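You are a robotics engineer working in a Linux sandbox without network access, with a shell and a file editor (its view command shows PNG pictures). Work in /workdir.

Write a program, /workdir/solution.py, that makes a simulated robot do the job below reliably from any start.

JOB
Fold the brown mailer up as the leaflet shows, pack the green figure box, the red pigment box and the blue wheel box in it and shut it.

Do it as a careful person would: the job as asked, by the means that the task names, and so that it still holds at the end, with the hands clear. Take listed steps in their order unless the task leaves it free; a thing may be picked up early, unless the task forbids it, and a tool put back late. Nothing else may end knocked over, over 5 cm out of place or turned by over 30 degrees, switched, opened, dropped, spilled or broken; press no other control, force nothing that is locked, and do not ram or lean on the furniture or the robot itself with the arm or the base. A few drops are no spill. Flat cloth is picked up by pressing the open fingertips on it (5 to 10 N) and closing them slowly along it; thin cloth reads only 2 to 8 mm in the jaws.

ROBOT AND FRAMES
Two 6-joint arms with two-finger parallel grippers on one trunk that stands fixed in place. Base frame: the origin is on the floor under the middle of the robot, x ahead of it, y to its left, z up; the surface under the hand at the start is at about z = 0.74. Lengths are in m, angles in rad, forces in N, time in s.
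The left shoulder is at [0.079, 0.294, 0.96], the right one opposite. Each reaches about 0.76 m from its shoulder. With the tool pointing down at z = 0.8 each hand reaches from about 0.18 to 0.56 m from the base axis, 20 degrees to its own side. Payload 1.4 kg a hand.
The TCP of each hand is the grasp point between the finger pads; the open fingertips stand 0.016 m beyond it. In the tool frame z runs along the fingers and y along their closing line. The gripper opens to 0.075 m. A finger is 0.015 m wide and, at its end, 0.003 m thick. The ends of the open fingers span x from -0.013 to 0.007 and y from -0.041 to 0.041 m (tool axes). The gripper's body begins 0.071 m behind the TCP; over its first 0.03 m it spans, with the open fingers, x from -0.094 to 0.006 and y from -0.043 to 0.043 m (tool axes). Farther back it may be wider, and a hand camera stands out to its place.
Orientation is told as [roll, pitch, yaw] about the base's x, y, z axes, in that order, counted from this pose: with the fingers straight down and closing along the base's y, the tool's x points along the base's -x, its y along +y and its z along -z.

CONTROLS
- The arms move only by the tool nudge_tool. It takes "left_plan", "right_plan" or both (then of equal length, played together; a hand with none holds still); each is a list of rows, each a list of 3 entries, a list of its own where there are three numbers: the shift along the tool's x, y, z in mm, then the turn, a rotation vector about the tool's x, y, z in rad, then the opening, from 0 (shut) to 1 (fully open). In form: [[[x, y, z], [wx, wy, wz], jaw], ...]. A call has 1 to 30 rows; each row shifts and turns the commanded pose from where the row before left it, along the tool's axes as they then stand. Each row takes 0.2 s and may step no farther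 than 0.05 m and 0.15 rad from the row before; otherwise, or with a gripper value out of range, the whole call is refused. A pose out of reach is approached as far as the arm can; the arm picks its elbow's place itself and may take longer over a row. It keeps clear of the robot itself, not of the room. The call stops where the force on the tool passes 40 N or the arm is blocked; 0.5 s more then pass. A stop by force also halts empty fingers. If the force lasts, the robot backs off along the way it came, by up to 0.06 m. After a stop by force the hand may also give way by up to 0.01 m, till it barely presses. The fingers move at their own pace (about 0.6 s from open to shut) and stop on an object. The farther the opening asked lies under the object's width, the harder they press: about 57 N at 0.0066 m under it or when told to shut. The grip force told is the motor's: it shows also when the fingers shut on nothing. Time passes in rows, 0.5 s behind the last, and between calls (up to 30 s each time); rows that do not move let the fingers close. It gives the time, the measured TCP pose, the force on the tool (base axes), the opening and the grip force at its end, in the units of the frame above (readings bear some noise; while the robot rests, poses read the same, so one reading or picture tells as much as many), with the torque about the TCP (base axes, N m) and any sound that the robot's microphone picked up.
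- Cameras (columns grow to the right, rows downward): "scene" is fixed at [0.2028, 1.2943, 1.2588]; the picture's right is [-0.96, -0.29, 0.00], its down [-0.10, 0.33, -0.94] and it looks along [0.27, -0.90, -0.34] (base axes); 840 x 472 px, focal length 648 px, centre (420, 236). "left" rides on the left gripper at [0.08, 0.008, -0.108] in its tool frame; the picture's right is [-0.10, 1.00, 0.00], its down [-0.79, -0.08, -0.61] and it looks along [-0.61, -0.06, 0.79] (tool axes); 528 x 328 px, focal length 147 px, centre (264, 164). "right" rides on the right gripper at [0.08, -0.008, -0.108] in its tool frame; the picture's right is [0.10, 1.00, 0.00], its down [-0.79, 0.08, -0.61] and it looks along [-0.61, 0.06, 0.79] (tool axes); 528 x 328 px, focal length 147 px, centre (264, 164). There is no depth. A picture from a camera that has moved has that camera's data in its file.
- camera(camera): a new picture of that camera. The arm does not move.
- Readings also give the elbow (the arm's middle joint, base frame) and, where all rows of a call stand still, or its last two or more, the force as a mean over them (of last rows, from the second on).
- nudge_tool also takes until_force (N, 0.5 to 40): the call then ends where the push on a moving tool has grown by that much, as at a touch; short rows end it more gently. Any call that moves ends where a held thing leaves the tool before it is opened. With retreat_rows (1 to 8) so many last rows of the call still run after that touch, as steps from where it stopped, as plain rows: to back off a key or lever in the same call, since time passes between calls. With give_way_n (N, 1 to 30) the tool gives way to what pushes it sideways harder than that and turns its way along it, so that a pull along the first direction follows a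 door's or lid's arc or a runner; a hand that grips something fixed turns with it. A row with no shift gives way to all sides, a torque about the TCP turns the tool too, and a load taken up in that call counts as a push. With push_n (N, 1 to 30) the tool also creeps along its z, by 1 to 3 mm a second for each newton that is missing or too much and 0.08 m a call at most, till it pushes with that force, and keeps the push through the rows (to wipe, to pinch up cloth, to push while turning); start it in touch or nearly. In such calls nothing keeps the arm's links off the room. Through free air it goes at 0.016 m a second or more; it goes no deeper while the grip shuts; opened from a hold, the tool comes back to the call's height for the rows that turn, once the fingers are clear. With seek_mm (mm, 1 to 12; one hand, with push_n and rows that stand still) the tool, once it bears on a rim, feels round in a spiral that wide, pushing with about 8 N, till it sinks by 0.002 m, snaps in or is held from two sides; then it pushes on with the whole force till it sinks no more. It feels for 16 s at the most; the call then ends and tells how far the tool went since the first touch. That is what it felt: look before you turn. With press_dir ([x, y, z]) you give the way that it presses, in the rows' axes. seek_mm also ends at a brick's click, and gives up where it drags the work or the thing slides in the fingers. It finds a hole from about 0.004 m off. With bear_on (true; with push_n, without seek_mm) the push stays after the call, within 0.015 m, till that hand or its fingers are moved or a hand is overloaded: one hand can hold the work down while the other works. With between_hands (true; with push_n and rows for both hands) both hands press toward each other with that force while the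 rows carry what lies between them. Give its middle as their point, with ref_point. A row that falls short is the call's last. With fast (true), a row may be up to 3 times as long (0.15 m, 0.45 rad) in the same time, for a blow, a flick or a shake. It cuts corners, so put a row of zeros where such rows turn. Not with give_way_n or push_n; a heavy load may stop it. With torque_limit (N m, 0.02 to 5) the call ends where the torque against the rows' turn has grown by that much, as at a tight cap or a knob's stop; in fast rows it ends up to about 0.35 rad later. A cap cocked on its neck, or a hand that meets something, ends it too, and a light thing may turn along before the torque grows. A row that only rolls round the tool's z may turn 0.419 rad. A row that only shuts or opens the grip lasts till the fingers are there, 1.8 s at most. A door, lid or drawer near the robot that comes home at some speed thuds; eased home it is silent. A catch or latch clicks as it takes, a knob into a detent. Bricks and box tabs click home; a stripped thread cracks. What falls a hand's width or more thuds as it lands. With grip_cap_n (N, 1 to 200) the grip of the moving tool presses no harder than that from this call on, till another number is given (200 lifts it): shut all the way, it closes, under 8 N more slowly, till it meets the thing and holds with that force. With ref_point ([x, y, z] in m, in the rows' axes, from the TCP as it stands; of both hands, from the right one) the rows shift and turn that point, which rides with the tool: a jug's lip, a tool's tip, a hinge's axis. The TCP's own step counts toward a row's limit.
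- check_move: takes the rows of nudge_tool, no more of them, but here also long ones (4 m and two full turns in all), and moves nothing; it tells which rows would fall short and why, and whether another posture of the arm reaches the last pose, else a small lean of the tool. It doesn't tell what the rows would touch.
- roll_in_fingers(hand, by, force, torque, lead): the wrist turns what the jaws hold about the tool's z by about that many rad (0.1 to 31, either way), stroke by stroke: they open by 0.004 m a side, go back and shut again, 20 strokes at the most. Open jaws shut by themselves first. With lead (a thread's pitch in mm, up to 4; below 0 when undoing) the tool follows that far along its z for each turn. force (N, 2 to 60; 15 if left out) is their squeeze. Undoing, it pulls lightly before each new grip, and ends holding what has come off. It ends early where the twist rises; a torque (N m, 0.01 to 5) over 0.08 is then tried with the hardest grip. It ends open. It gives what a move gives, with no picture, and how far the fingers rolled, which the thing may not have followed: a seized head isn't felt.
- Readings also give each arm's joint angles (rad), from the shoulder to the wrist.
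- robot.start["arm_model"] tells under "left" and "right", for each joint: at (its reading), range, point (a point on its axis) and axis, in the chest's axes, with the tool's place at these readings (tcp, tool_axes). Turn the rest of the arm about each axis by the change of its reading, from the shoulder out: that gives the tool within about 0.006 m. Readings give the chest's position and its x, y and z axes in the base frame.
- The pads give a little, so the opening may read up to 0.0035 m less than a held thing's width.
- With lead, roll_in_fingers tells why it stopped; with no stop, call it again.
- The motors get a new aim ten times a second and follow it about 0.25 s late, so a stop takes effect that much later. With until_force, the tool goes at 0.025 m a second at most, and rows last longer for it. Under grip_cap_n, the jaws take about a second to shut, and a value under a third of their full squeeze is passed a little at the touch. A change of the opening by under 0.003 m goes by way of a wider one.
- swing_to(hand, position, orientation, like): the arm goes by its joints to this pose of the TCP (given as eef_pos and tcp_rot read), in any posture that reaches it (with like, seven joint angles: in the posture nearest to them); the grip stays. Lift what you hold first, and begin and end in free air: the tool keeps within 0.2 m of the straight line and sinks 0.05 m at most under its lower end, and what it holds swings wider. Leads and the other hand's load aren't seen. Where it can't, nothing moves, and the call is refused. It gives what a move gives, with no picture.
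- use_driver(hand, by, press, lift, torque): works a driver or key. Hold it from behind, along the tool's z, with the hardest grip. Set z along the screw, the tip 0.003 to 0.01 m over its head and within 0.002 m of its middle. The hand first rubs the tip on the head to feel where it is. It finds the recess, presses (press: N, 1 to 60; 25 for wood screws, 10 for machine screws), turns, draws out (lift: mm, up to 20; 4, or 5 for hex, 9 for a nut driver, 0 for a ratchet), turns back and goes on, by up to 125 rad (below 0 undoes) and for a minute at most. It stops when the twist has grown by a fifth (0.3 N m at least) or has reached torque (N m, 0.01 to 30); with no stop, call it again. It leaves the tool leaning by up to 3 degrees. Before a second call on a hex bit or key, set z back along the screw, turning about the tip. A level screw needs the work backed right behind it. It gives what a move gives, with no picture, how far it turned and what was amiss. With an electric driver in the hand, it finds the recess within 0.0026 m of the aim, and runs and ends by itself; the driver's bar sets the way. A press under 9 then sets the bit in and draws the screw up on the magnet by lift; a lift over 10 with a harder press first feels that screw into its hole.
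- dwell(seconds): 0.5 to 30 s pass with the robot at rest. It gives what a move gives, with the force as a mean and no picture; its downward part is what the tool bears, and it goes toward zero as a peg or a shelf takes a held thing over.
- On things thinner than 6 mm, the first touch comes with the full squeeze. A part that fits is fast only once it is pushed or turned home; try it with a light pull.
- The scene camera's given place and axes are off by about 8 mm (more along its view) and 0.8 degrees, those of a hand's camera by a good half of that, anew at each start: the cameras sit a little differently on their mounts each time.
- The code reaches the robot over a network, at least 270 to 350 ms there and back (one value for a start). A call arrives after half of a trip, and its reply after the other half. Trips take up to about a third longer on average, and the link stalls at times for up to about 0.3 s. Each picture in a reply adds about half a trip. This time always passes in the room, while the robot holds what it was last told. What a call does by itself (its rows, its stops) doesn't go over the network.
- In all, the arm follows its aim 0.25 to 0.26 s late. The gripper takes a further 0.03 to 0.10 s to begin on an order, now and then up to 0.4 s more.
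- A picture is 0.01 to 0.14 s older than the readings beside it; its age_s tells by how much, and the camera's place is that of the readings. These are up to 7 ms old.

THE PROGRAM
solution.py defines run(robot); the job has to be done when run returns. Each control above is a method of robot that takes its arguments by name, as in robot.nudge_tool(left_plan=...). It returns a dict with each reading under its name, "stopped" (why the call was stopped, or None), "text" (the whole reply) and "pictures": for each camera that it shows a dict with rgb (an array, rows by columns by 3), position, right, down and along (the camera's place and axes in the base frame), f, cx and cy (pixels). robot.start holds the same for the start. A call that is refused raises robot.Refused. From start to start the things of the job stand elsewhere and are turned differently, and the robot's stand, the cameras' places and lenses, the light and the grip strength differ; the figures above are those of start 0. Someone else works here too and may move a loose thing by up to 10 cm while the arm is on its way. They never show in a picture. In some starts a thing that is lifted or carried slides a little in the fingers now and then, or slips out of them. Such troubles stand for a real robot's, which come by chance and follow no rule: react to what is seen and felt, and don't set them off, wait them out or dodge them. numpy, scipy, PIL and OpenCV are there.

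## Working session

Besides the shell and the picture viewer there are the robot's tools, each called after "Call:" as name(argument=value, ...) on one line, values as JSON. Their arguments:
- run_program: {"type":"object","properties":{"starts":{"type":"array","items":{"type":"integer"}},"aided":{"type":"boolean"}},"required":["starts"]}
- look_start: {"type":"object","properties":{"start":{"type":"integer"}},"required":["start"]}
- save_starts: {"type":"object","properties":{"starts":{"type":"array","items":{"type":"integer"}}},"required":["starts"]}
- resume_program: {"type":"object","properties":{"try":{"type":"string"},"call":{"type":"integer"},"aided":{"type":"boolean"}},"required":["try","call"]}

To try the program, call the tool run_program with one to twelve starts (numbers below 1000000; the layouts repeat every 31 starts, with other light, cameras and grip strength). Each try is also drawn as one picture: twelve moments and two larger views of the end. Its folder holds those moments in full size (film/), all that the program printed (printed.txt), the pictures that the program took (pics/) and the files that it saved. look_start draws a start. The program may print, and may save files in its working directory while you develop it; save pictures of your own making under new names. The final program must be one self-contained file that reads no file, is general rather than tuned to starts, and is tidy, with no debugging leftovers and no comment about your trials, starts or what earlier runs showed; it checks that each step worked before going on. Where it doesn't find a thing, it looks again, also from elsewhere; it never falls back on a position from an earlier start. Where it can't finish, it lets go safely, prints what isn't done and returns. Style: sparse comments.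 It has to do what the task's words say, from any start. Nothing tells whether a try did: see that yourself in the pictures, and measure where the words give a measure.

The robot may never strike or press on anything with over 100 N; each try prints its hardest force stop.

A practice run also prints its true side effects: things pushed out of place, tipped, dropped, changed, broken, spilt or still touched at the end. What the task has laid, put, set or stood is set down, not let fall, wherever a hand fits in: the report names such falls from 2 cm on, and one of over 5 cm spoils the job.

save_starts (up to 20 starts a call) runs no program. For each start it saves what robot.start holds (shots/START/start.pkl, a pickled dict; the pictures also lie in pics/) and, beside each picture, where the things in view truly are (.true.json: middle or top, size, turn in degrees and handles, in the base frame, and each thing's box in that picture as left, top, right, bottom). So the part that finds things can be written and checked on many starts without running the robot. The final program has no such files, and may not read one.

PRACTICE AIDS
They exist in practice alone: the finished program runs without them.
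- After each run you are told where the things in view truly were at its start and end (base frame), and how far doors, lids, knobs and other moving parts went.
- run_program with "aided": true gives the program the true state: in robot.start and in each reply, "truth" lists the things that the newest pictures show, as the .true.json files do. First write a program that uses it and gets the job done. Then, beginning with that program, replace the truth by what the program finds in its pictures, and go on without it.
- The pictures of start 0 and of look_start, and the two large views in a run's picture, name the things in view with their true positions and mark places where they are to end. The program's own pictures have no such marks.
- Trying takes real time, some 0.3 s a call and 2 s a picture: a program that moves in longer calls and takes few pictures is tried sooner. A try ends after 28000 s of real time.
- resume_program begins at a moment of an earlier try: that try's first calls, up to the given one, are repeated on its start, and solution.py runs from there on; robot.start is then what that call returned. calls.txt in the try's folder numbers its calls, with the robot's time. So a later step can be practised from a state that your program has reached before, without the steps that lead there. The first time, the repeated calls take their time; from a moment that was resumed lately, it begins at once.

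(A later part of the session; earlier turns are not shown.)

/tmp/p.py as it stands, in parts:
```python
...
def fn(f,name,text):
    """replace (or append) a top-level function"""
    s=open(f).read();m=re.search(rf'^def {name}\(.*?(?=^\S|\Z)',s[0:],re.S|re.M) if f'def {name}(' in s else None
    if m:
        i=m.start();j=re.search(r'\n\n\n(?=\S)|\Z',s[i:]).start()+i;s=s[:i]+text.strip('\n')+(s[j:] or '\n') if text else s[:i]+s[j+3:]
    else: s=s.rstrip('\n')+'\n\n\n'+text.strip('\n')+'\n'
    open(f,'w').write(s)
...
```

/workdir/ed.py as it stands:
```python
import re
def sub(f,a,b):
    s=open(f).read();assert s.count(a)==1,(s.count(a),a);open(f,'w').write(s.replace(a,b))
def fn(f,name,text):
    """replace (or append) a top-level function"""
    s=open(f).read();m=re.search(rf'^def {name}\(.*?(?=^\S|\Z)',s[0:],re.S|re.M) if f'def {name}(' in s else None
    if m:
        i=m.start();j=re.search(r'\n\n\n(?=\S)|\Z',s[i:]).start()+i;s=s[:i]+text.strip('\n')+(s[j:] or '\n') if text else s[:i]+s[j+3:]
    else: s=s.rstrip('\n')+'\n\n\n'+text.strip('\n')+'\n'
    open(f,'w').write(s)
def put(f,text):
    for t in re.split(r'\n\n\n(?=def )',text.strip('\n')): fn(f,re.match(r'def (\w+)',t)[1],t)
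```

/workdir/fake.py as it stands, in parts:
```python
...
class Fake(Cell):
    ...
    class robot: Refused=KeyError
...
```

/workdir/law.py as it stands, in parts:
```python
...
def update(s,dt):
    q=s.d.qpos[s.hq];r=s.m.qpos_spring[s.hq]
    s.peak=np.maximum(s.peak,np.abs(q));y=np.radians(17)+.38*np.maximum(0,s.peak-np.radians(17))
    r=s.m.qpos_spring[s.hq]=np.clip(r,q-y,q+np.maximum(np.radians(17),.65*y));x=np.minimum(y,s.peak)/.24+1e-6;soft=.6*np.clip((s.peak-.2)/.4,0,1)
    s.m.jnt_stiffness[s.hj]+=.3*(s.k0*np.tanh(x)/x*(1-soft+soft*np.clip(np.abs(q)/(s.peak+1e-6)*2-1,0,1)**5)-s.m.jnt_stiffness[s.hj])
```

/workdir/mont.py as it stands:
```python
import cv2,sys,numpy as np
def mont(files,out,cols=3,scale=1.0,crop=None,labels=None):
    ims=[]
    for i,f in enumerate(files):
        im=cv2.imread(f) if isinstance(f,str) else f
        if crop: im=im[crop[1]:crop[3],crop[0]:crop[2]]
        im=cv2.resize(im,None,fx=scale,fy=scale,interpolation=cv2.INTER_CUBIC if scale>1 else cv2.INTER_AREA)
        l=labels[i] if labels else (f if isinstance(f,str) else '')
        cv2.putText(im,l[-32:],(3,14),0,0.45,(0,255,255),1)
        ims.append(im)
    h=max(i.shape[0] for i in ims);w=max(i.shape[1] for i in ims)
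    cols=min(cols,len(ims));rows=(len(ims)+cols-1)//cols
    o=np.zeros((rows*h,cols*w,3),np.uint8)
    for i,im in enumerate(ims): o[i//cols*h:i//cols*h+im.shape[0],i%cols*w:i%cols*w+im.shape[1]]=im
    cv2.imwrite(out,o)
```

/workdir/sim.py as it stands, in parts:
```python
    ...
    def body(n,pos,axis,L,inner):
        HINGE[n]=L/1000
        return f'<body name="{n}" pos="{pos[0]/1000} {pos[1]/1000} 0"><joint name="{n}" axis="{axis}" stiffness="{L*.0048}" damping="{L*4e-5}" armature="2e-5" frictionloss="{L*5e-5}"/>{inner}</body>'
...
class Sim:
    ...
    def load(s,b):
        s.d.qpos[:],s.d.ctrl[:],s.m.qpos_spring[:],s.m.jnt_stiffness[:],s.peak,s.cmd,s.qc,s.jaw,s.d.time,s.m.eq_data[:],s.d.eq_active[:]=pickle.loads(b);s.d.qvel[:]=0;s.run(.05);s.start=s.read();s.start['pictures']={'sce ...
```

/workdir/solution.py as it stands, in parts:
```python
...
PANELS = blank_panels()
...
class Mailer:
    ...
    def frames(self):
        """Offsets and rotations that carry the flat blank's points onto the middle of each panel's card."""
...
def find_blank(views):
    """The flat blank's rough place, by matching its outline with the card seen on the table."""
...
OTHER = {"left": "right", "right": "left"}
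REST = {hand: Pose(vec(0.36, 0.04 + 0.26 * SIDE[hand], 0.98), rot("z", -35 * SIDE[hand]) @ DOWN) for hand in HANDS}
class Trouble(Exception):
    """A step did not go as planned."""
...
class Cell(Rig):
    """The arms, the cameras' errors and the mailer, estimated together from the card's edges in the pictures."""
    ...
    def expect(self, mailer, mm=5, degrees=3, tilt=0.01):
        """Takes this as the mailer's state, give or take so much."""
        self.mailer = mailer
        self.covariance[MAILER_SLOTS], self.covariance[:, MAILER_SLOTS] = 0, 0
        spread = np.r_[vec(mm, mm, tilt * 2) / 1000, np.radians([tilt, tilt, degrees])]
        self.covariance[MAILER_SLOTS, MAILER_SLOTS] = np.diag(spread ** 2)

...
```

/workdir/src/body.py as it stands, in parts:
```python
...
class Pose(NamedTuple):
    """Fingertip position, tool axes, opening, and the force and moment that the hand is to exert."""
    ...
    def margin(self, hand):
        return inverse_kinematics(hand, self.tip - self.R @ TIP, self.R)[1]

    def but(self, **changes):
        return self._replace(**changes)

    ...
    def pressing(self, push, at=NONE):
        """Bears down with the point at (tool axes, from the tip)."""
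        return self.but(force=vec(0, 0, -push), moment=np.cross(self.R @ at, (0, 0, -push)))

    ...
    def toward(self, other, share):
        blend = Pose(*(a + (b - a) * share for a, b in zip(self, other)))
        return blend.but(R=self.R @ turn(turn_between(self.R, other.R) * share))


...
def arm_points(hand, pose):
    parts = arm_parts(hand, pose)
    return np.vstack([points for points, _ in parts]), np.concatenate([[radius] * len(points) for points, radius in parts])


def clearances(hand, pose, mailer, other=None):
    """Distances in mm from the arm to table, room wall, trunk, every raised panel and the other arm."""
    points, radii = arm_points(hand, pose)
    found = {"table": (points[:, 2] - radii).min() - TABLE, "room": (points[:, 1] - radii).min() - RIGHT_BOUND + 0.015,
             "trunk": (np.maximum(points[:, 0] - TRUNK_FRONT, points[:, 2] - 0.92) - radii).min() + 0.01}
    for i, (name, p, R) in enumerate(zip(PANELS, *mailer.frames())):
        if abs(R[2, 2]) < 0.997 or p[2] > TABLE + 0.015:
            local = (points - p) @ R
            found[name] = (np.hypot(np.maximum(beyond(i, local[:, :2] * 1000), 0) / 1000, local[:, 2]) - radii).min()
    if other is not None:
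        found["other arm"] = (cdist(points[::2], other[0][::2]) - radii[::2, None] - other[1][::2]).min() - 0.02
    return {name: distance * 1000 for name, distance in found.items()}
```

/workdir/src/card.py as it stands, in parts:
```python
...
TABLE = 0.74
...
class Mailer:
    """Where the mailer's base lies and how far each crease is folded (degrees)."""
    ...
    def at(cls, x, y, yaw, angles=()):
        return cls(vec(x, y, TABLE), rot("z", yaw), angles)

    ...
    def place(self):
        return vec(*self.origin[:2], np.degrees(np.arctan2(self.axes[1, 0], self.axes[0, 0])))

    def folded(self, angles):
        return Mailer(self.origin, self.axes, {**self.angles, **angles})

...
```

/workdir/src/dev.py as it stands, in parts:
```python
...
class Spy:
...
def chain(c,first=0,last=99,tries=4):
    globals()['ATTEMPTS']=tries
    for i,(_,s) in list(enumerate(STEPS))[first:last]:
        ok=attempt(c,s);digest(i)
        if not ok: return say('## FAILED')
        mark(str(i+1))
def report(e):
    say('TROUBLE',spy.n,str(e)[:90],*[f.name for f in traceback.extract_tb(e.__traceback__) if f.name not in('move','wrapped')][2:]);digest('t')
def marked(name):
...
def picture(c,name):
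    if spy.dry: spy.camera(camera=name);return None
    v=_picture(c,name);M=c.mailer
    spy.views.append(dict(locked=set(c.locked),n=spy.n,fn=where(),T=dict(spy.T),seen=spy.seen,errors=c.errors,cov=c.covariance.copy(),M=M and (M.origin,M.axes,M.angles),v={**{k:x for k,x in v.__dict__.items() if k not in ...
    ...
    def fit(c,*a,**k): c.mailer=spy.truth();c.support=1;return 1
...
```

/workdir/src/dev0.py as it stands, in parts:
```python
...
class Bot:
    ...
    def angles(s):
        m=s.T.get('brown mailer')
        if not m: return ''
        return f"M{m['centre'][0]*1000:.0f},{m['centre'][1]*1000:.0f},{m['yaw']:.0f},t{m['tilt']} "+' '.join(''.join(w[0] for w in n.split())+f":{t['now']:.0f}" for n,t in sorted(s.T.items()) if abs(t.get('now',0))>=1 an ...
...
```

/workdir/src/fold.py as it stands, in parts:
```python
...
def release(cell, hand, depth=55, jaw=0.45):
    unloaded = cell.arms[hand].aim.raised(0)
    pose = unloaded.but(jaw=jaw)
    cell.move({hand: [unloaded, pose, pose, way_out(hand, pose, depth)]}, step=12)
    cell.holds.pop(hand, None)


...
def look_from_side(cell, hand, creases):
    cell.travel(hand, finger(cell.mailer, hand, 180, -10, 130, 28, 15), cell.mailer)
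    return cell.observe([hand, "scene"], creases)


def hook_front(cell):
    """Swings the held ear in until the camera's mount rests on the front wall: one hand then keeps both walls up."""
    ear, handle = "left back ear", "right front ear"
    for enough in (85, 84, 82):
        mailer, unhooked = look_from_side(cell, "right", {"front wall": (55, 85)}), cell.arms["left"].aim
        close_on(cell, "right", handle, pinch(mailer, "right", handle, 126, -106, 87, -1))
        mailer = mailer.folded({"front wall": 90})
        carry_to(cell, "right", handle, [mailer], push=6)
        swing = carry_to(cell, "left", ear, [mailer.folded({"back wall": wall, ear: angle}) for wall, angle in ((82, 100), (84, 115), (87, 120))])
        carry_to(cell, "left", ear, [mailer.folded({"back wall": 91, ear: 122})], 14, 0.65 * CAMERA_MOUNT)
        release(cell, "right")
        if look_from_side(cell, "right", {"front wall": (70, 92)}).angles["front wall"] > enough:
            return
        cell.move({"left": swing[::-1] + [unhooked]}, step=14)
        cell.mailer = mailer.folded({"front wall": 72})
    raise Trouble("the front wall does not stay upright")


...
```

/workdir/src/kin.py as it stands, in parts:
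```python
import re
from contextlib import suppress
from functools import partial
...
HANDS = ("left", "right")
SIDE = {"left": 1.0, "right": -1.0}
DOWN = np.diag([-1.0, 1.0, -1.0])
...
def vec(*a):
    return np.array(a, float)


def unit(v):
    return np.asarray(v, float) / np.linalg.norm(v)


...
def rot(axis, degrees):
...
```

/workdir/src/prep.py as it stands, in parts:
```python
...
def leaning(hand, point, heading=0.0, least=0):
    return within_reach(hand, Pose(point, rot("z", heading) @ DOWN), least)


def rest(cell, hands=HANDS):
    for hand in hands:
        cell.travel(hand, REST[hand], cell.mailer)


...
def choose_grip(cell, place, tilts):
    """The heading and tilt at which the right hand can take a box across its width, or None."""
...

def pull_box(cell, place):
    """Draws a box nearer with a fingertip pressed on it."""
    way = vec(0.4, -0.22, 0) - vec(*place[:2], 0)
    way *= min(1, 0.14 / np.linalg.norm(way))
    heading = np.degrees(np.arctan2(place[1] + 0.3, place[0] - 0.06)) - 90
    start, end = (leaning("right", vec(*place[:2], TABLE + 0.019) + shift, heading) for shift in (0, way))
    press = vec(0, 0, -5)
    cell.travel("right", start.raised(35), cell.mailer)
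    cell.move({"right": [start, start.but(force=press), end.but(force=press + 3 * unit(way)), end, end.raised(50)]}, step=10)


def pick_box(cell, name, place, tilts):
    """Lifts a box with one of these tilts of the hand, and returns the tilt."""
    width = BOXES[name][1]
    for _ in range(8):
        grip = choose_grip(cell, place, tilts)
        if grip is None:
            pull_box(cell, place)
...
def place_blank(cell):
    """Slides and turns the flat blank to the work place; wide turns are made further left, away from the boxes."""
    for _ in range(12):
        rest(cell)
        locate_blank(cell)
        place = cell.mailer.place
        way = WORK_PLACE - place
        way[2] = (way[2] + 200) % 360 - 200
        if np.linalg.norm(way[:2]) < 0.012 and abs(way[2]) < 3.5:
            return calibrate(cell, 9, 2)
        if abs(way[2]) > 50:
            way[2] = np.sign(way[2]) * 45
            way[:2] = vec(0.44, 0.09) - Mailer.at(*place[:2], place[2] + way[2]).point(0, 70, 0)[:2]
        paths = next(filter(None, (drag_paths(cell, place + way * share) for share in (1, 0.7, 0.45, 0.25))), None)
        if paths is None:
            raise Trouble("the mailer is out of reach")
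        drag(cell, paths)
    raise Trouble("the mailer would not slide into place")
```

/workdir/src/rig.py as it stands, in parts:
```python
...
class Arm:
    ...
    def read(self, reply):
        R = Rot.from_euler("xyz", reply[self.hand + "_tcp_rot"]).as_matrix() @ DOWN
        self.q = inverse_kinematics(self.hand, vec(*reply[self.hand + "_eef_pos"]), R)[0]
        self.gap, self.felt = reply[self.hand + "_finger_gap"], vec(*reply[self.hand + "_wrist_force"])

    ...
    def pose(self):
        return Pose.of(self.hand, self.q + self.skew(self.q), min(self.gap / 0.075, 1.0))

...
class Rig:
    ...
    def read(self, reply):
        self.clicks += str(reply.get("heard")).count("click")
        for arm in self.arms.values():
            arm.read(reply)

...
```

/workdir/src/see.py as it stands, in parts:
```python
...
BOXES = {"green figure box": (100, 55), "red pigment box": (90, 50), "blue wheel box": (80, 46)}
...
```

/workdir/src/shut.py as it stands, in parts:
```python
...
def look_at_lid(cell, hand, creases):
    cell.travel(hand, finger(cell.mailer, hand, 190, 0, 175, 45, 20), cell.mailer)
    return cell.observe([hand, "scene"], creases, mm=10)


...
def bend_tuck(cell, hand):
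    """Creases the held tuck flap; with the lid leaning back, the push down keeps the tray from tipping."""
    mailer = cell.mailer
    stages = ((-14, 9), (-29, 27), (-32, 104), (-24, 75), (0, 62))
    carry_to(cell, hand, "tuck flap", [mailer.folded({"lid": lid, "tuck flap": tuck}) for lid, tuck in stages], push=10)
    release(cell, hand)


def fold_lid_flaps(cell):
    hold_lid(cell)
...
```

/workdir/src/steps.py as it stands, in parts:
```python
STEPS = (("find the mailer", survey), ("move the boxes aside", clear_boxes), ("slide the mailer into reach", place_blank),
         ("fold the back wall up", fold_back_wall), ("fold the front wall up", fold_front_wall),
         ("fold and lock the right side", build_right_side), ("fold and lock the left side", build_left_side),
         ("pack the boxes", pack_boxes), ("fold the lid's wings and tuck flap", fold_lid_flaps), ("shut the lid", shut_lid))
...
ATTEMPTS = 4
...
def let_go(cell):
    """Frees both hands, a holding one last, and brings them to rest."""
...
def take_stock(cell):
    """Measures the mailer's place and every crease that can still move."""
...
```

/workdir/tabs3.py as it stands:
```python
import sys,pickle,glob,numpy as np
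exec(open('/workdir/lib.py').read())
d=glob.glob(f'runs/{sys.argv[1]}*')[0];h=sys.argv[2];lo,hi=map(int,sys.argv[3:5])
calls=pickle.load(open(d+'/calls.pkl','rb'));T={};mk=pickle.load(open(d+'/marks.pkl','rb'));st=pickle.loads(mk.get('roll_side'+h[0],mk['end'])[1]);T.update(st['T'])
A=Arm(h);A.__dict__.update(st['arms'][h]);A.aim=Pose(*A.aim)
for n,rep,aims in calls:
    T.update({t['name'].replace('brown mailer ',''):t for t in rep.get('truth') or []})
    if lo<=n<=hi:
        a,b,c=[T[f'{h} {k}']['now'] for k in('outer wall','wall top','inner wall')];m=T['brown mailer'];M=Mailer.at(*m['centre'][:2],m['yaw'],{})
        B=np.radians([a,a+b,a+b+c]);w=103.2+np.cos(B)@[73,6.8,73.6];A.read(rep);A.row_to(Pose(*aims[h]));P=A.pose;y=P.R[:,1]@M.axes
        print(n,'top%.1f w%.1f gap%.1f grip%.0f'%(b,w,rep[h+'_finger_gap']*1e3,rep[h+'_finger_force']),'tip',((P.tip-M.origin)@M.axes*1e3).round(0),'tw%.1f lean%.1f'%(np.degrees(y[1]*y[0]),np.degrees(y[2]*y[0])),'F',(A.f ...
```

View /workdir/runs/119_start117/film.png

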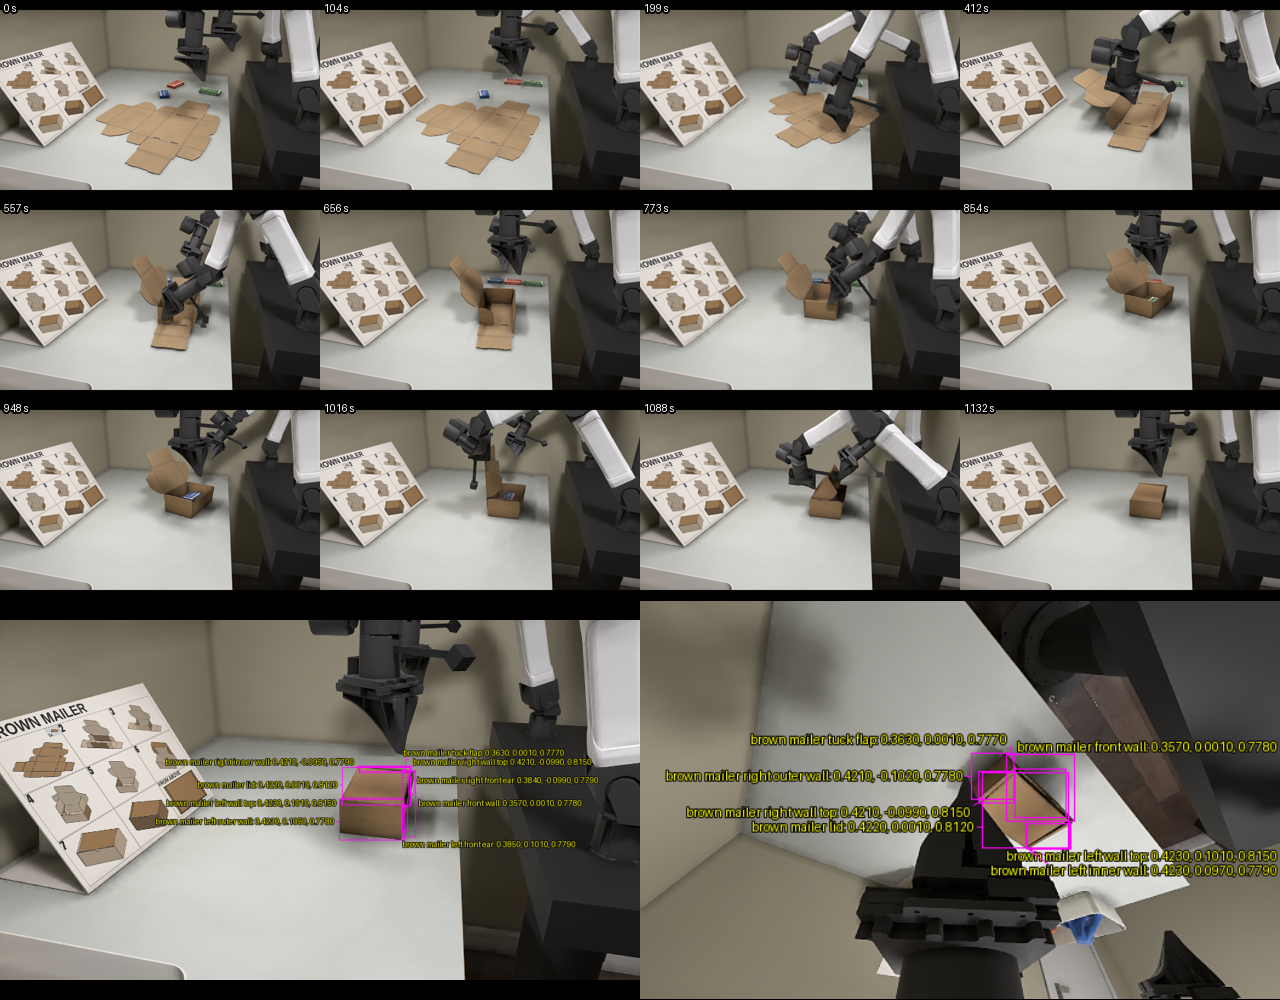

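```bash
cd /workdir; sed -n '/== 7 /,/== 8 /p' runs/119_start117/log.txt | cut -c1-140 | tail -n +5; grep -E '^drag.*M:' runs/119_start120/log.txt | sed 's/.*M://' | tr '\n' ' '; cat runs/119_start117/printed.txt | tail -5
```

```text
hold_side L-103,5,43 e-3,5,1 F-0,-1,12 g8.7 
release L-102,-36,104 e-2,-1,2 F-1,2,-2 g34 
 est-true -0.2,-0.7,-0.6 l-5 lwt-6 rlw-5 rwt-7 riw+7 s0.72
pick_box R321,27,54 e-1,-0,-1 F-0,0,-1 g53 GRE:333,-323,799,1,1
pack_box R225,38,67 e-0,-2,-3 F1,-1,-0 g53 GRE:378,-237,813,69,0
pack_box R17,-11,96 e2,-1,-1 F2,-1,-1 g53 GRE:406,-26,841,70,0
 est-true -3.6,1.5,-0.6 l-6 lwt-6 liw+7 rwt-7 riw+7 s0.64
pack_box R15,-1,102 e-0,1,-3 F0,-1,-1 g62 GRE:409,-25,751,70,0
pick_box R285,130,53 e1,-0,-2 F-1,-0,-0 g49 RED:441,-323,797,180,1
pack_box R224,39,67 e-1,-1,-3 F-1,1,-1 g49 RED:376,-233,812,-111,0
pack_box R16,-11,95 e1,-1,-2 F1,-0,-1 g49 RED:404,-20,840,-111,0
 est-true -2.9,2.2,-0.7 l-6 lwt-6 liw+7 rwt-7 riw+7 s0.64
pack_box R16,-3,102 e1,-1,-3 F-0,1,0 g57 RED:409,-22,767,-111,0
pick_box R251,221,51 e1,-2,-4 F1,-2,-1 g44 BLU:541,-323,795,-179,0
 TXT heard: thud
 TXT stopped in row 12 (right hand): the held thing left the tool; the commanded pose is now the measured one
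pack_box L-272,-163,240 e0,-0,0 F-0,0,0 R226,41,66 e1,1,-4 F1,-1,1 g37 BLU:505,-297,748,-162,0
pick_box R241,179,52 e1,-2,-3 F-1,-1,-0 g44 BLU:504,-297,795,-162,1
pack_box R225,39,68 e0,-1,-2 F-0,-0,-0 g44 BLU:376,-233,811,-112,0
pack_box R17,-11,96 e2,-1,-1 F1,-2,-1 g44 BLU:405,-20,839,-112,0
 est-true -3.4,2.3,-0.6 l-6 lwt-6 liw+7 rwt-7 riw+7 s0.63
pack_box R17,-2,103 e2,-0,-2 F-2,-0,-0 g53 BLU:411,-20,783,-111,0
## 7 419,-14,-110
== 8 396 t941.7
482,187,25,0 476,166,20,0 472,145,15,0 468,122,10,0 464,99,5,0 461,75,0,0 461,70,-1,0 459,69,-3,0 457,66,-5,0 455,63,-7,0 454,60,-9,0 452,54,-12,0 449,48,-16,0 449,45,-17,0 447,45,-19,0 445,44,-21,0 443,44,-23,0 441,43,-25,0 439,41,-27,0 436,39,-28,0 434,40,-31,0 432,44,-35,0 429,46,-40,0 426,46,-43,0 422,47,-46,0 419,46,-48,0 415,49,-52,0 412,53,-55,0 408,59,-60,0 404,65,-65,0 401,71,-70,0 398,76,-74,0 396,78,-77,0 392,81,-81,0 388,87,-86,0 383,90,-89,0 375,94,-91,0 366,98,-93,0 366,97,-95,0 369,93,-98,0 371,89,-102,0 375,85,-106,0 378,82,-110,0 380,78,-114,0 382,77,-116,0 383,75,-118,0 384,73,-120,0 385,71,-121,0 385,70,-123,0 
```

```bash
cd /workdir && for s in 116 117 118; do n=$(grep '== roll_sider' runs/119_start$s/log.txt | cut -d' ' -f3); echo $s; python tabs3.py 119_start$s right $((n+6)) $((n+ (s==117?20:13) )) | cut -c1-130; done; sed -n 110,242p src/see.py
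```

```text
116
283 top65.4 w65.9 gap31.1 grip1 tip [76. 19. 34.] tw2.8 lean-6.0 F [-1. -1.  2.] cmd-0  
284 top65.3 w65.8 gap31.1 grip1 tip [75. 18. 34.] tw2.9 lean-6.0 F [-0. -0.  1.] cmd-0  
285 top69.9 w65.4 gap31.1 grip1 tip [75. 23. 38.] tw2.7 lean-6.1 F [ 2. -4. 21.] cmd17  
286 top70.2 w65.6 gap31.1 grip0 tip [76. 20. 35.] tw2.6 lean-5.7 F [-1. -2.  1.] cmd-0  
287 top69.7 w97.0 gap8.6 grip53 tip [84. 19. 34.] tw3.1 lean-0.8 F [-1.  2. -4.] cmd-0  
288 top69.6 w96.8 gap8.4 grip53 tip [84. 23. 38.] tw2.5 lean-0.4 F [-0. -1. 18.] cmd20  
289 top69.5 w96.8 gap9.0 grip6 tip [84. 23. 38.] tw2.3 lean-0.6 F [-1. -1. 18.] cmd20  
290 top71.9 w89.1 gap14.5 grip2 tip [82. 23. 38.] tw2.5 lean-0.7 F [ 1. -2. 20.] cmd20  
117
254 top65.1 w23.1 gap31.5 grip1 tip [88. 50. 78.] tw-2.4 lean-10.1 F [ 2. -2.  8.] cmd-0  
255 top65.4 w23.1 gap31.4 grip1 tip [88. 49. 79.] tw-2.5 lean-9.9 F [0. 2. 5.] cmd-0  
256 top62.2 w23.9 gap31.4 grip0 tip [88. 60. 92.] tw-4.3 lean-13.2 F [ 1. -1.  2.] cmd17  he arm was blocked; 
257 top62.2 w23.9 gap31.4 grip0 tip [89. 56. 85.] tw-4.5 lean-12.2 F [ 1. -1.  2.] cmd-0  
258 top66.6 w23.6 gap31.6 grip2 tip [88. 46. 77.] tw-3.1 lean-8.1 F [2. 1. 7.] cmd-0  
259 top66.9 w23.9 gap31.6 grip1 tip [88. 46. 77.] tw-3.1 lean-8.4 F [ 1. -1.  6.] cmd-0  
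260 top81.3 w61.7 gap31.5 grip0 tip [87. 34. 49.] tw-3.6 lean-8.9 F [ 0.  0. -0.] cmd17  he arm was blocked; 
261 top79.4 w62.7 gap30.9 grip1 tip [91. 29. 40.] tw-3.6 lean-7.8 F [ 0.  0. -0.] cmd-0  
262 top76.1 w64.0 gap30.9 grip1 tip [90. 16. 39.] tw-1.4 lean-5.8 F [-0.  1.  1.] cmd-0  
263 top76.5 w64.2 gap30.9 grip1 tip [90. 16. 39.] tw-1.5 lean-5.8 F [-1.  1. -0.] cmd-0  
264 top86.1 w65.9 gap30.9 grip0 tip [89. 14. 35.] tw-1.8 lean-5.9 F [ 1. -3. 20.] cmd17  
265 top86.0 w65.9 gap30.9 grip0 tip [92. 12. 34.] tw-2.2 lean-5.2 F [ 1. -0.  1.] cmd-0  
266 top69.8 w96.9 gap8.5 grip55 tip [100.  12.  35.] tw-2.1 lean-0.9 F [-0.  1.  0.] cmd-0  
267 top70.4 w96.9 gap8.5 grip55 tip [98. 14. 37.] tw-1.8 lean-0.3 F [ 2. -2. 19.] cmd20  
268 top81.1 w96.9 gap9.7 grip6 tip [99. 15. 36.] tw-2.5 lean-0.5 F [ 0. -1. 18.] cmd20 click, click 
118
282 top65.4 w66.1 gap30.9 grip2 tip [93. 12. 34.] tw-0.4 lean-5.2 F [ 1. -2.  6.] cmd-0  
283 top65.4 w66.1 gap30.9 grip1 tip [91. 12. 35.] tw-0.2 lean-5.2 F [-1.  0.  0.] cmd-0  
284 top68.4 w65.8 gap30.9 grip1 tip [89. 15. 37.] tw-0.2 lean-6.0 F [ 2. -4. 20.] cmd17  
285 top68.7 w65.5 gap30.9 grip1 tip [93. 14. 36.] tw-0.8 lean-5.2 F [ 0. -2.  2.] cmd-0  
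286 top74.2 w96.9 gap8.7 grip53 tip [101.  14.  36.] tw0.6 lean-0.6 F [-2.  3. -5.] cmd-0  
287 top74.5 w96.9 gap8.4 grip53 tip [98. 16. 36.] tw0.2 lean-0.6 F [-1. -2. 16.] cmd20  
288 top75.3 w96.8 gap9.3 grip6 tip [98. 16. 36.] tw0.2 lean-0.6 F [-0. -0. 16.] cmd20  
289 top80.4 w95.6 gap14.1 grip0 tip [96. 16. 35.] tw0.3 lean-1.1 F [-1. -1. 16.] cmd20 click, click 
    return nearest, which


def carry(frames, panels, flat):
    return frames[0][panels] + np.einsum("nij,nj->ni", frames[1][panels], flat)


def visible_edges(view, frames):
    """Edge samples that the view should show: panel, flat point, pixel, outward normal, whether no card lies behind."""
    normals = frames[1][EDGE_PANEL, :, 2]
    sight = view.p - carry(frames, EDGE_PANEL, EDGE_POINT)
    facing = (sight * normals).sum(1) / np.linalg.norm(sight, axis=1)
    flat = EDGE_POINT + np.outer(np.sign(facing), (0, 0, 0.0015))
    points = carry(frames, EDGE_PANEL, flat)
    pixels = view.project(points)
    along = view.project(carry(frames, EDGE_PANEL, flat + np.cross(EDGE_NORMAL, (0, 0, 0.001)))) - pixels
    inward = view.project(carry(frames, EDGE_PANEL, flat - EDGE_NORMAL * 0.001)) - pixels
    out = along[:, ::-1] * (1, -1) / (np.linalg.norm(along, axis=1)[:, None] + 1e-9)
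    out *= -np.sign((out * inward).sum(1))[:, None]
    bent = (EDGE_ACROSS < 0) | ((normals * frames[1][EDGE_ACROSS, :, 2]).sum(1) < 0.8)
    keep = bent & (np.abs(facing) > 0.15) & (first_hit(frames, view.p, points)[0] > 0.985)
    for shift in (-4, 4):
        keep &= view.sample(view.hidden, pixels + out * shift, 1) == 0
    rays = np.column_stack([(pixels + out * 3 - view.centre)[keep] / view.f, np.ones(keep.sum())]) @ view.R.T
    alone = first_hit(frames, view.p, view.p + rays)[1] < 0
    return EDGE_PANEL[keep], flat[keep], pixels[keep], out[keep], alone


def edge_profiles(view, pixels, out, alone, reach):
    """How much each place within reach pixels across a predicted edge looks like the end of a card face."""
    steps = np.arange(-reach - 3, reach + 3.1, 0.5)
    line = pixels[:, None] + out[:, None] * steps[:, None]
    colour = np.mean([view.sample(view.log, line + (out[:, ::-1] * (k, -k))[:, None]) for k in (-1.5, 0, 1.5)], axis=0)
    card = cardness(colour)
    face = np.minimum(card + 0.8 * darkness(colour), 1)
    change = np.exp(colour[:, 8:-4] / 2) - np.exp(colour[:, 4:-8] / 2)
    strength = np.linalg.norm(change, axis=2) + 3 * np.linalg.norm(change - change.mean(2, keepdims=True), axis=2)
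    inside, outside = (face[:, :-12] + face[:, 2:-10]) / 2, (card[:, 12:] + card[:, 10:-2]) / 2
    free = view.sample(view.hidden, line, 1) == 0
    score = strength / (strength + 0.15) * inside * (1 - 0.8 * outside * alone[:, None])
    return steps[6:-6], score * free[:, 12:] * free[:, :-12]


def match_edges(view, frames, reach):
    """Pairs model edge samples with edges in the picture: panel, flat point, pixel, normal, weight."""
    panels, flat, pixels, out, alone = visible_edges(view, frames)
    if reach > 8:
        panels, flat, pixels, out, alone = (a[alone] for a in (panels, flat, pixels, out, alone))
    if not len(panels):
        return panels, flat, pixels, out, np.zeros(0)
    steps, score = edge_profiles(view, pixels, out, alone, reach)
    best = np.argmax(score * np.exp(-0.25 * (steps / reach) ** 2), axis=1)
    weight = score[np.arange(len(best)), best]
    return panels, flat, pixels + out * steps[best, None], out, weight * (weight > 0.25) * np.where(alone, 1, 0.5)


def coverage(views, mailer):
    """How much card, less other things, the pictures show within the outline of this state of the mailer."""
    shapes, total = [p + panel[3] @ R[:, :2].T / 1000 for panel, p, R in zip(PANELS.values(), *mailer.frames())], 0.0
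    for view in views:
        mask = np.zeros(view.evidence.shape, np.uint8)
        for shape in shapes:
            cv2.fillConvexPoly(mask, np.int32(np.clip(view.project(shape), -3000, 3000) * 4), 1, shift=3)
        total += view.evidence[mask > 0].sum() * (90 * np.linalg.norm(view.p - (0.45, 0.03, 0.8)) / view.f) ** 2
    return total


def agreement(views, mailer):
    """How well the pictures bear out the area and the edges that this state of the mailer would show."""
    frames, total = mailer.frames(), coverage(views, mailer)
    for view in views:
        _, _, pixels, out, alone = visible_edges(view, frames)
        if len(pixels):
            total += (edge_profiles(view, pixels, out, alone, 2)[1].max(1) - np.where(alone, 0.4, 0.25)).sum()
    return total


def find_blank(views):
    """The flat blank's rough place, by matching its outline with the card seen on the table."""
    cell, corner, half = 0.006, vec(-0.25, -0.6), 60
    grid = np.stack(np.meshgrid(np.arange(230), np.arange(250)), -1) * cell + corner
    seen = np.zeros(grid.shape[:2], np.float32)
    for view in views:
        pixels = view.project(np.dstack([grid, np.full(seen.shape, TABLE)]))
        seen += (2 * cardness(view.sample(view.log, pixels)) - 1) * (view.sample(view.hidden, pixels, 1) == 0)
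    found = []
    for yaw in range(-180, 180, 3):
        shape = np.zeros((2 * half + 1,) * 2, np.float32)
        for *_, outline in PANELS.values():
            cv2.fillConvexPoly(shape, np.int32(np.round(outline @ rot("z", yaw)[:2, :2].T / 1000 / cell + half)), 1)
        pattern = 2.5 * shape - 1.5 * cv2.dilate(shape, np.ones((11, 11)))
        _, score, _, at = cv2.minMaxLoc(cv2.matchTemplate(np.clip(seen, -1, 1), pattern, cv2.TM_CCORR))
        found.append((score, *(corner + (vec(*at) + half) * cell), yaw))
    return Mailer.at(*max(found)[1:])


BOXES = {"green figure box": (100, 55), "red pigment box": (90, 50), "blue wheel box": (80, 46)}
BOX_HEIGHT = 16


def box_colour(name, colour, strength=1.0):
    r, g, b = np.moveaxis(colour, -1, 0) / strength
    tests = {"green": (g - r > 0.14) & (g - b > 0.09), "red": r - g > 0.22 + 1.7 * np.abs(g - b),
             "blue": (b - r > 0.25) & (b - g > 0.15)}
    return tests[name.split()[0]] & (colour.max(-1) > -1.5)


def footprint(place, size, margin=0.0):
    corners = vec((1, 1), (-1, 1), (-1, -1), (1, -1)) * (vec(*size) / 2 + margin) / 1000
    return place[:2] + corners @ rot("z", place[2])[:2, :2].T


def find_box(view, name, strength=1.0):
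    """A box's place (x, y, yaw) if the view shows the whole of it lying on the table, else None."""
    size, cell, corner = vec(*BOXES[name]), 0.0015, vec(0.12, -0.52)
    grid = np.stack(np.meshgrid(np.arange(500), np.arange(600)), -1) * cell + corner
    pixels = view.project(np.dstack([grid, np.full(grid.shape[:2], TABLE + BOX_HEIGHT / 1000)]))
    coloured = view.sample(np.float32(box_colour(name, view.log, strength) & (view.hidden == 0)), pixels) > 0.5
    coloured = cv2.morphologyEx(np.uint8(coloured), cv2.MORPH_CLOSE, cv2.getStructuringElement(cv2.MORPH_ELLIPSE, (15, 15)))
    found = []
    for contour in cv2.findContours(coloured, cv2.RETR_EXTERNAL, cv2.CHAIN_APPROX_SIMPLE)[0]:
        if cv2.contourArea(contour) * (cell * 1000) ** 2 > 0.4 * size.prod():
            top = cv2.convexHull(contour)[:, 0] * cell + corner
            bottom = view.p[:2] + (top - view.p[:2]) * (view.p[2] - TABLE) / (view.p[2] - TABLE - BOX_HEIGHT / 1000)
            area, both = cv2.intersectConvexConvex(np.float32(top * 1000), np.float32(bottom * 1000))
            if area > 0:
                centre, sides, yaw = cv2.minAreaRect(both)
                misfit = np.abs(sorted(sides, reverse=True) - size + 3).max()
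                found.append((misfit, centre[0] / 1000, centre[1] / 1000, yaw - 90 * (sides[0] < sides[1])))
    if found and min(found)[0] < 17:
        return vec(*min(found)[1:])
    # Glare can wash the colour out.
    return find_box(view, name, strength * 0.67) if strength > 0.5 else None
```

```bash
cd /workdir && python - <<'E'
import pickle,glob
for d in sorted(glob.glob('runs/107_*')+glob.glob('runs/119_*')):
    mk=pickle.load(open(d+'/marks.pkl','rb'))
    if 'roll_sider' not in mk: continue
    n,st=mk['roll_sider'];st=pickle.loads(st);T=dict(st['T']);o=[f"est{st['M'][2]['front wall']:.0f}/{st['M'][2]['back wall']:.0f}"]
    for k,rep,aims in pickle.load(open(d+'/calls.pkl','rb')):
        if n<k<n+8:
            T.update({t['name'].replace('brown mailer ',''):t for t in rep.get('truth') or []});o.append(f"{T['front wall']['now']:.1f}/{T['back wall']['now']:.1f}")
    print(d[-3:],*o)
E
```

```text
110 est92/92 90.3/92.2 90.4/92.2 90.4/92.2 90.9/91.2 90.9/91.2
111 est90/92 88.1/92.2 88.2/92.2 88.2/92.2 88.6/91.1 88.6/91.2
113 est91/92 88.8/92.2 88.9/92.2 88.9/92.2 89.4/91.2 89.4/91.2
114 est91/93 88.6/92.2 88.6/92.2 88.6/92.2 88.9/91.1 88.9/91.2
115 est92/91 89.9/91.5 90.0/91.6 90.0/91.7 90.5/91.1 90.5/91.1
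116 est91/92 88.8/91.9 89.0/92.0 89.0/92.2 89.6/91.2 89.6/91.2
117 est94/93 92.2/91.4 92.2/91.5 92.2/91.6 92.2/91.8 92.2/91.8
118 est91/92 88.4/92.2 88.4/92.2 88.4/92.2 88.8/91.2 88.8/91.2
119 est91/92 88.5/92.2 88.6/92.2 88.6/92.2 88.6/91.2 88.6/91.2
120 est91/93 89.4/92.0 89.5/92.1 89.5/92.2 89.5/91.2 89.5/91.1
121 est91/91 89.3/92.2 89.3/92.2 89.3/92.2 89.3/91.2 89.3/91.2
```

```bash
cd /workdir && python - <<'E'
from ed import *
sub('src/fold.py','mailer = mailer.folded({"front wall": 90})','mailer = mailer.folded({"front wall": 88.5})')
sub('src/fold.py','{"back wall": 91, ear: 122}','{"back wall": 89.5, ear: 122}')
sub('src/fold.py','''        if look_from_side(cell, "right", {"front wall": (70, 92)}).angles["front wall"] > enough:''','''        if enough < look_from_side(cell, "right", {"front wall": (70, 92)}).angles["front wall"] < 178.5 - enough:''')
sub('src/fold.py','''    for enough in (85, 84, 82):
        mailer, unhooked''','''    for tolerance in (4.2, 5.2, 7):
        mailer, unhooked''')
sub('src/fold.py','''if enough < look_from_side(cell, "right", {"front wall": (70, 92)}).angles["front wall"] < 178.5 - enough:''','''if abs(look_from_side(cell, "right", {"front wall": (70, 92)}).angles["front wall"] - 89.2) < tolerance:''')
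sub('src/prep.py','for _ in range(12):','for _ in range(20):')
E
grep -l -E 'TROUBLE.*(pick_box|pull_box)' runs/*/log.txt | tail -3; grep -h -B6 -E 'TROUBLE.*(pick_box|pull_box)' runs/09*/log.txt runs/1*/log.txt | cut -c1-150 | tail -16; grep -c thud runs/09*/log.txt runs/1*/log.txt | grep -v ':0'; grep -h -A2 thud runs/08*/log.txt runs/09*/log.txt runs/10*/log.txt | grep -v thud | cut -c1-140 | head -24
```

```text
runs/095_start107/log.txt
clear_boxes R477,-149,54 e-0,-0,-1 F-1,1,-1 g53 GRE:368,-320,796,180,0
clear_boxes R477,-150,64 e-0,-1,-1 F-0,-0,-1 g75 GRE:367,-321,748,180,0
pick_box R298,23,50 e1,-3,-5 F-1,-0,-1 g49 RED:513,-121,793,5,1
clear_boxes R490,-37,52 e-1,-1,-3 F1,2,-1 g49 RED:480,-320,796,0,0
clear_boxes R489,-37,64 e-1,-2,-1 F0,1,-1 g75 RED:481,-319,748,0,0
pull_box R438,218,56 e-2,-0,2 F0,-3,0 
TROUBLE 55 a pose is out of the right arm's reach pick_box pull_box
runs/119_start117/log.txt:1
```

```bash
cd /workdir && cat > reachmap.py <<'E'
exec(open('lib.py').read())
import json
P=[]
for f in glob.glob('shots/*/pics/000_scene.true.json')+glob.glob('shots/*/pics/000_right.true.json'):
    j=json.load(open(f));P+=[t['centre'][:2] for t in (j if isinstance(j,list) else j['things']) if t['name'] in BOXES]
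P=np.array(P);print(len(P),P.min(0)*1e3,P.max(0)*1e3)
class C:
    mailer=Mailer.at(.4,.3,-90)
    def travel(s,h,p,m): s.aim=p;s.m=min(s.m,p.margin(h))
    def move(s,g,**k):
        for p in g['right']:
            s.m=min([s.m]+[s.aim.toward(p,t).margin('right') for t in np.linspace(0,1,8)]);s.aim=p
for y in np.arange(.2,-.39,-.05):
    o=''
    for x in np.arange(.16,.85,.02):
        n=sum(choose_grip(C(),vec(x,y,a),(0,10,20,30)) is not None for a in range(0,180,20));c=C();c.m=9;pull_box(c,vec(x,y,0));o+=f"{n}{' ' if c.m>.03 or n==9 else '!'}"
    print(f'{y:5.2f}',o)
print('      '+''.join(f'{x:<10.2f}' for x in np.arange(.16,.85,.1)))
E
python reachmap.py
```

```text
186 [ 233. -370.] [729.  54.]
 0.20 0 0 0 0 4 5 5 5 6 5 5 3 2 0 0 0 0!0 0 0 0 0 0 0!0!0!0!0!0!0!0!0!0!0!0!
 0.15 0 0 0 3 7 7 8 9 9 8 7 7 6 5 4 2 0 0 0 0!0 0 0 0 0 0!0!0!0!0!0!0!0!0!0!
 0.10 0 0 0 2 7 8 9 9 9 9 9 9 8 8 7 6 5 3 1 0 0 0 0 0 0!0 0 0!0!0!0!0!0!0!0!
 0.05 0 0 0 2 6 7 9 9 9 9 9 9 9 9 9 8 7 6 5 3 1 0 0 0 0!0 0 0 0!0!0!0!0!0!0!
 0.00 0 0 0 2 6 7 9 9 9 9 9 9 9 9 9 9 9 8 7 6 4 2 0 0 0!0 0 0 0 0!0!0!0!0!0!
-0.05 0 0 0 1 6 7 9 9 9 9 9 9 9 9 9 9 9 9 8 8 6 5 3 0 0 0 0 0!0!0 0!0!0!0!0!
-0.10 0 0 0 1 5 7 9 9 9 9 9 9 9 9 9 9 9 9 9 9 7 7 5 3 0 0 0 0!0 0 0 0!0!0!0!
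-0.15 0 0 0 2 4 6 9 9 9 9 9 9 9 9 9 9 9 9 9 9 9 7 6 5 3 0 0 0 0 0 0 0!0!0!0!
-0.20 0 0 0 2 4 6 9 9 9 9 9 9 9 9 9 9 9 9 9 9 9 8 6 6 4 2 0 0 0 0 0 0 0!0!0!
-0.25 0!0 0 2 4 6 9 9 9 9 9 9 9 9 9 9 9 9 9 9 9 8 7 6 5 3 0 0 0!0 0 0 0 0!0!
-0.30 0!0 0 2 4 6 9 9 9 9 9 9 9 9 9 9 9 9 9 9 9 9 7 7 5 3 0 0 0!0 0 0 0 0!0!
-0.35 0!0 0 2 4 6 9 9 9 9 9 9 9 9 9 9 9 9 9 9 9 8 7 6 5 3 0 0 0 0 0 0 0 0!0!
      0.16      0.26      0.36      0.46      0.56      0.66      0.76      
```

```bash
cd /workdir && python - <<'E'
from ed import *
put('src/prep.py','''
def pull_box(cell, place):
    """Draws a box to where it can be gripped, with a fingertip pressed on it."""
    def ease(pose):
        room = clearances("right", pose, cell.mailer)
        return min(300 * pose.margin("right"), room["trunk"], room["room"] + 25, 30) - 10 * pose.R[2, 2]

    top, up = vec(*place[:2], TABLE + 0.019), vec(0, 0, 0.04)
    way = vec(0.4, -0.22, top[2]) - top
    way *= min(1, 0.14 / np.linalg.norm(way))
    points = [top + up, *np.linspace(top, top + way, 4), top + way + up]
    paths = [[leaning("right", point, heading) for point in points] for heading in range(-90, 91, 30)]
    above, *slide, clear = max(paths, key=lambda path: min(map(ease, path)))
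    pulling = [pose.but(force=3 * unit(way) - (0, 0, 5)) for pose in slide[1:]]
    cell.travel("right", above, cell.mailer)
    cell.move({"right": [slide[0], slide[0].pressing(5), *pulling, slide[-1], clear]}, step=10)
''')
E
sed -i 's/np.arange(.2,-.39,-.05)/np.arange(.15,-.39,-.1)/' reachmap.py; python reachmap.py
```

```text
186 [ 233. -370.] [729.  54.]
 0.15 0 0 0 3 7 7 8 9 9 8 7 7 6 5 4 2 0 0 0 0 0 0 0 0 0 0!0!0!0!0!0!0!0!0!0!
 0.05 0 0 0 2 6 7 9 9 9 9 9 9 9 9 9 8 7 6 5 3 1 0 0 0 0 0 0 0 0 0!0!0!0!0!0!
-0.05 0 0 0 1 6 7 9 9 9 9 9 9 9 9 9 9 9 9 8 8 6 5 3 0 0 0 0 0 0 0 0 0!0!0!0!
-0.15 0 0 0 2 4 6 9 9 9 9 9 9 9 9 9 9 9 9 9 9 9 7 6 5 3 0 0 0 0 0 0 0 0!0!0!
-0.25 0 0 0 2 4 6 9 9 9 9 9 9 9 9 9 9 9 9 9 9 9 8 7 6 5 3 0 0 0 0 0 0 0 0!0!
-0.35 0 0 0 2 4 6 9 9 9 9 9 9 9 9 9 9 9 9 9 9 9 8 7 6 5 3 0 0 0 0 0 0 0!0!0!
      0.16      0.26      0.36      0.46      0.56      0.66      0.76      
```

```bash
cd /workdir && python - <<'E'
from ed import *
sub('src/kin.py','import re\n','''"""Folds a cardboard mailer from its flat blank, packs three boxes in it and shuts it.

The mailer is tracked as a tree of hinged panels that is fitted to the card's edges in the pictures. The same fit calibrates the
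arms, so every move is planned in the mailer's own axes.
"""
import re
''')
sub('src/body.py','enumerate(zip(PANELS, *mailer.frames())):','enumerate(zip(PANELS, *mailer.frames()) if mailer else ()):')
put('src/prep.py','''
def locate_blank(cell):
    for shift in (None, (0.1, -0.04, 0.02), (0.04, 0.1, 0.04)):
        if shift:
            cell.move({hand: pose.but(tip=pose.tip + shift) for hand, pose in REST.items()})
        views = [cell.picture(name) for name in ("scene", *HANDS)]
        cell.expect(find_blank(views), 20, 5)
        if cell.fit(views, (30, 20, 12, 8, 5, 3, 3), learn=True) > 0.6:
            return
    raise Trouble("the flat mailer was not found")


def calibrate(cell, count, seed):
    """Learns the arms' errors by looking at the flat blank from many postures."""
    random = np.random.default_rng(seed)
    for hand in HANDS:
        side, other, seen = SIDE[hand], arm_points(OTHER[hand], REST[OTHER[hand]]), 0
        for _ in range(500):
            x, y, z, lean, tilt, heading = random.uniform((0.3, 0.0, 0.8, -35, -10, -75), (0.55, 0.18, 0.92, 55, 45, 50))
            pose = Pose(vec(x, 0.6 * cell.mailer.origin[1] + side * y, z),
                        rot("x", -side * lean) @ rot("y", -tilt) @ rot("z", side * heading) @ DOWN, 0.5)
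            if pose.margin(hand) > 0.2 and min(clearances(hand, pose, cell.mailer, other).values()) > 45:
                cell.travel(hand, pose, cell.mailer)
                if cell.fit([cell.picture(hand)], (20, 12, 8, 5, 3, 3), learn=True) < 0.6:
                    locate_blank(cell)
                seen += 1
            if seen == count:
                break
        rest(cell, [hand])
''')
sub('src/shut.py','''for lid, tuck in stages], push=10)
    release(cell, hand)
''','''for lid, tuck in stages], push=10)
    release(cell, hand)
    if look_at_lid(cell, hand, {"tuck flap": (0, 90)}).angles["tuck flap"] < 30:
        raise Trouble("the tuck flap does not stay bent")
''')
fn('src/steps.py','report','')
put('src/steps.py','''
def attempt(cell, task, step):
    for count in range(ATTEMPTS):
        try:
            if count and step not in (survey, clear_boxes, place_blank):
                take_stock(cell)
            step(cell)
            return True
        except (Trouble, cell.robot.Refused) as trouble:
            print(f"Could not {task}: {trouble}")
            let_go(cell)
    return False


def run(robot):
    cell = Cell(robot)
    for number, (task, step) in enumerate(STEPS):
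        if not attempt(cell, task, step):
            print("Not done: " + "; ".join(task for task, _ in STEPS[number:]))
            return
    print("The mailer is folded, packed and shut.")
''')
sub('src/dev.py','ok=attempt(c,s)','ok=attempt(c,_,s)')
sub('src/dev.py','def report(e):\n','''import builtins
def print(*a,**k):
    if not k and sys.exc_info()[1]: report(sys.exc_info()[1])
    else: builtins.print(*a,**k)
def report(e):
''')
# order fold.py by use
import re
s=open('src/fold.py').read();head,*fs=re.split(r'\n\n\n(?=def )',s.rstrip('\n'));D={re.match(r'def (\w+)',f)[1]:f for f in fs}
order='attitude finger pinch look_from_side hold_down lift_off way_out check_hold close_on release carry_to raise_wing wing_grip hold_wing fold_back_wall front_grip fold_front_wall hold_front release_front ear_stroke fold_ear hold_back hook_front unhook_front side_stroke raise_side seat_tabs roll_side hold_side build_right_side build_left_side'.split()
assert set(order)==set(D);open('src/fold.py','w').write('\n\n\n'.join([head]+[D[k] for k in order])+'\n')
E
cat > final <<'E'
#!/bin/sh
cd /workdir; for p in $(cat parts); do cat src/$p.py; done > solution.py
E
chmod +x final; ./final; python -m pyflakes solution.py 2>&1 | head; python -c "import solution"; wc -l solution.py; awk 'length>136{print FILENAME": "$0}' $(sed 's/\(\w*\)/src\/\1.py/g' parts); python - <<'E'
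import re,ast
s=open('/workdir/solution.py').read();t=ast.parse(s)
names={n.name for n in ast.walk(t) if isinstance(n,(ast.FunctionDef,ast.ClassDef))}|{n.id for n in ast.walk(t) if isinstance(n,ast.Name) and isinstance(n.ctx,ast.Store)}
print([n for n in names if len(re.findall(rf'\b{n}\b',s))<2])
exec(s)
for sh in ((0.1, -0.04, 0.02), (0.04, 0.1, 0.04)): print([round(p.but(tip=p.tip+sh).margin(h),2) for h,p in REST.items()])
E
```

```text
python3.13: No module named pyflakes
1641 solution.py
src/rig.py:             self.read(self.robot.swing_to(hand=hand, position=p.tolist(), orientation=Rot.from_matrix(R @ DOWN).as_euler("xyz").tolist()))
src/track.py:         self.mailer = max(options, key=lambda mailer: agreement(views, mailer) - 0.01 * abs(mailer.angles[crease] - self.mailer.angles[crease]))
src/prep.py:             cell.move({hand: arm.aim.but(tip=arm.aim.tip + np.clip(lags[hand], -0.012, 0.012)) for hand, arm in cell.arms.items()}, step=5)
src/fold.py:     cell.move({"right": [wing_grip(mailer, *stage) for stage in ((140, -62, -10, 5, -0.3), (110, -50, 0, 3, -0.2), (86, -40, 12))]}, step=12)
src/fold.py:     options = [tipped(HANDOVER, tilt, 0).folded({"back wall": 36 + tilt, "lid": -32, "left back ear": -8, "right back ear": -8}) for tilt in (25, 17, 9)]
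src/fold.py:     carry_to(cell, "left", ear, [mailer.folded({"back wall": wall, ear: angle}) for wall, angle in ((63, 70), (63, 88), (76, 97), (84, 100))])
src/fold.py:         swing = carry_to(cell, "left", ear, [mailer.folded({"back wall": wall, ear: angle}) for wall, angle in ((82, 100), (84, 115), (87, 120))])
src/fold.py:     carry_to(cell, "left", ear, [cell.mailer.folded({"back wall": wall, ear: angle}) for wall, angle in ((88, 120), (85, 112), (84, 97))])
src/shut.py:             cell.move({"right": steered(cell.arms["right"], on_tuck(mailer, lid, tuck)), "left": on_lid(mailer, lid + 2, 12, 5.5)}, step=8)
src/shut.py:         cell.move({"right": steered(cell.arms["right"], on_tuck(mailer, lid, 108)), "left": on_lid(mailer, lid, along, 4.3, 2.5)}, step=6)
src/steps.py:         for action in (lambda: release(cell, hand, 60, min(1.0, arm.pose.jaw + 0.4) if arm.gap > 0.001 else 0.0), lambda: rest(cell, [hand])):
['run']
[np.float64(-0.33), np.float64(-0.33)]
[np.float64(-0.13), np.float64(-0.45)]
```

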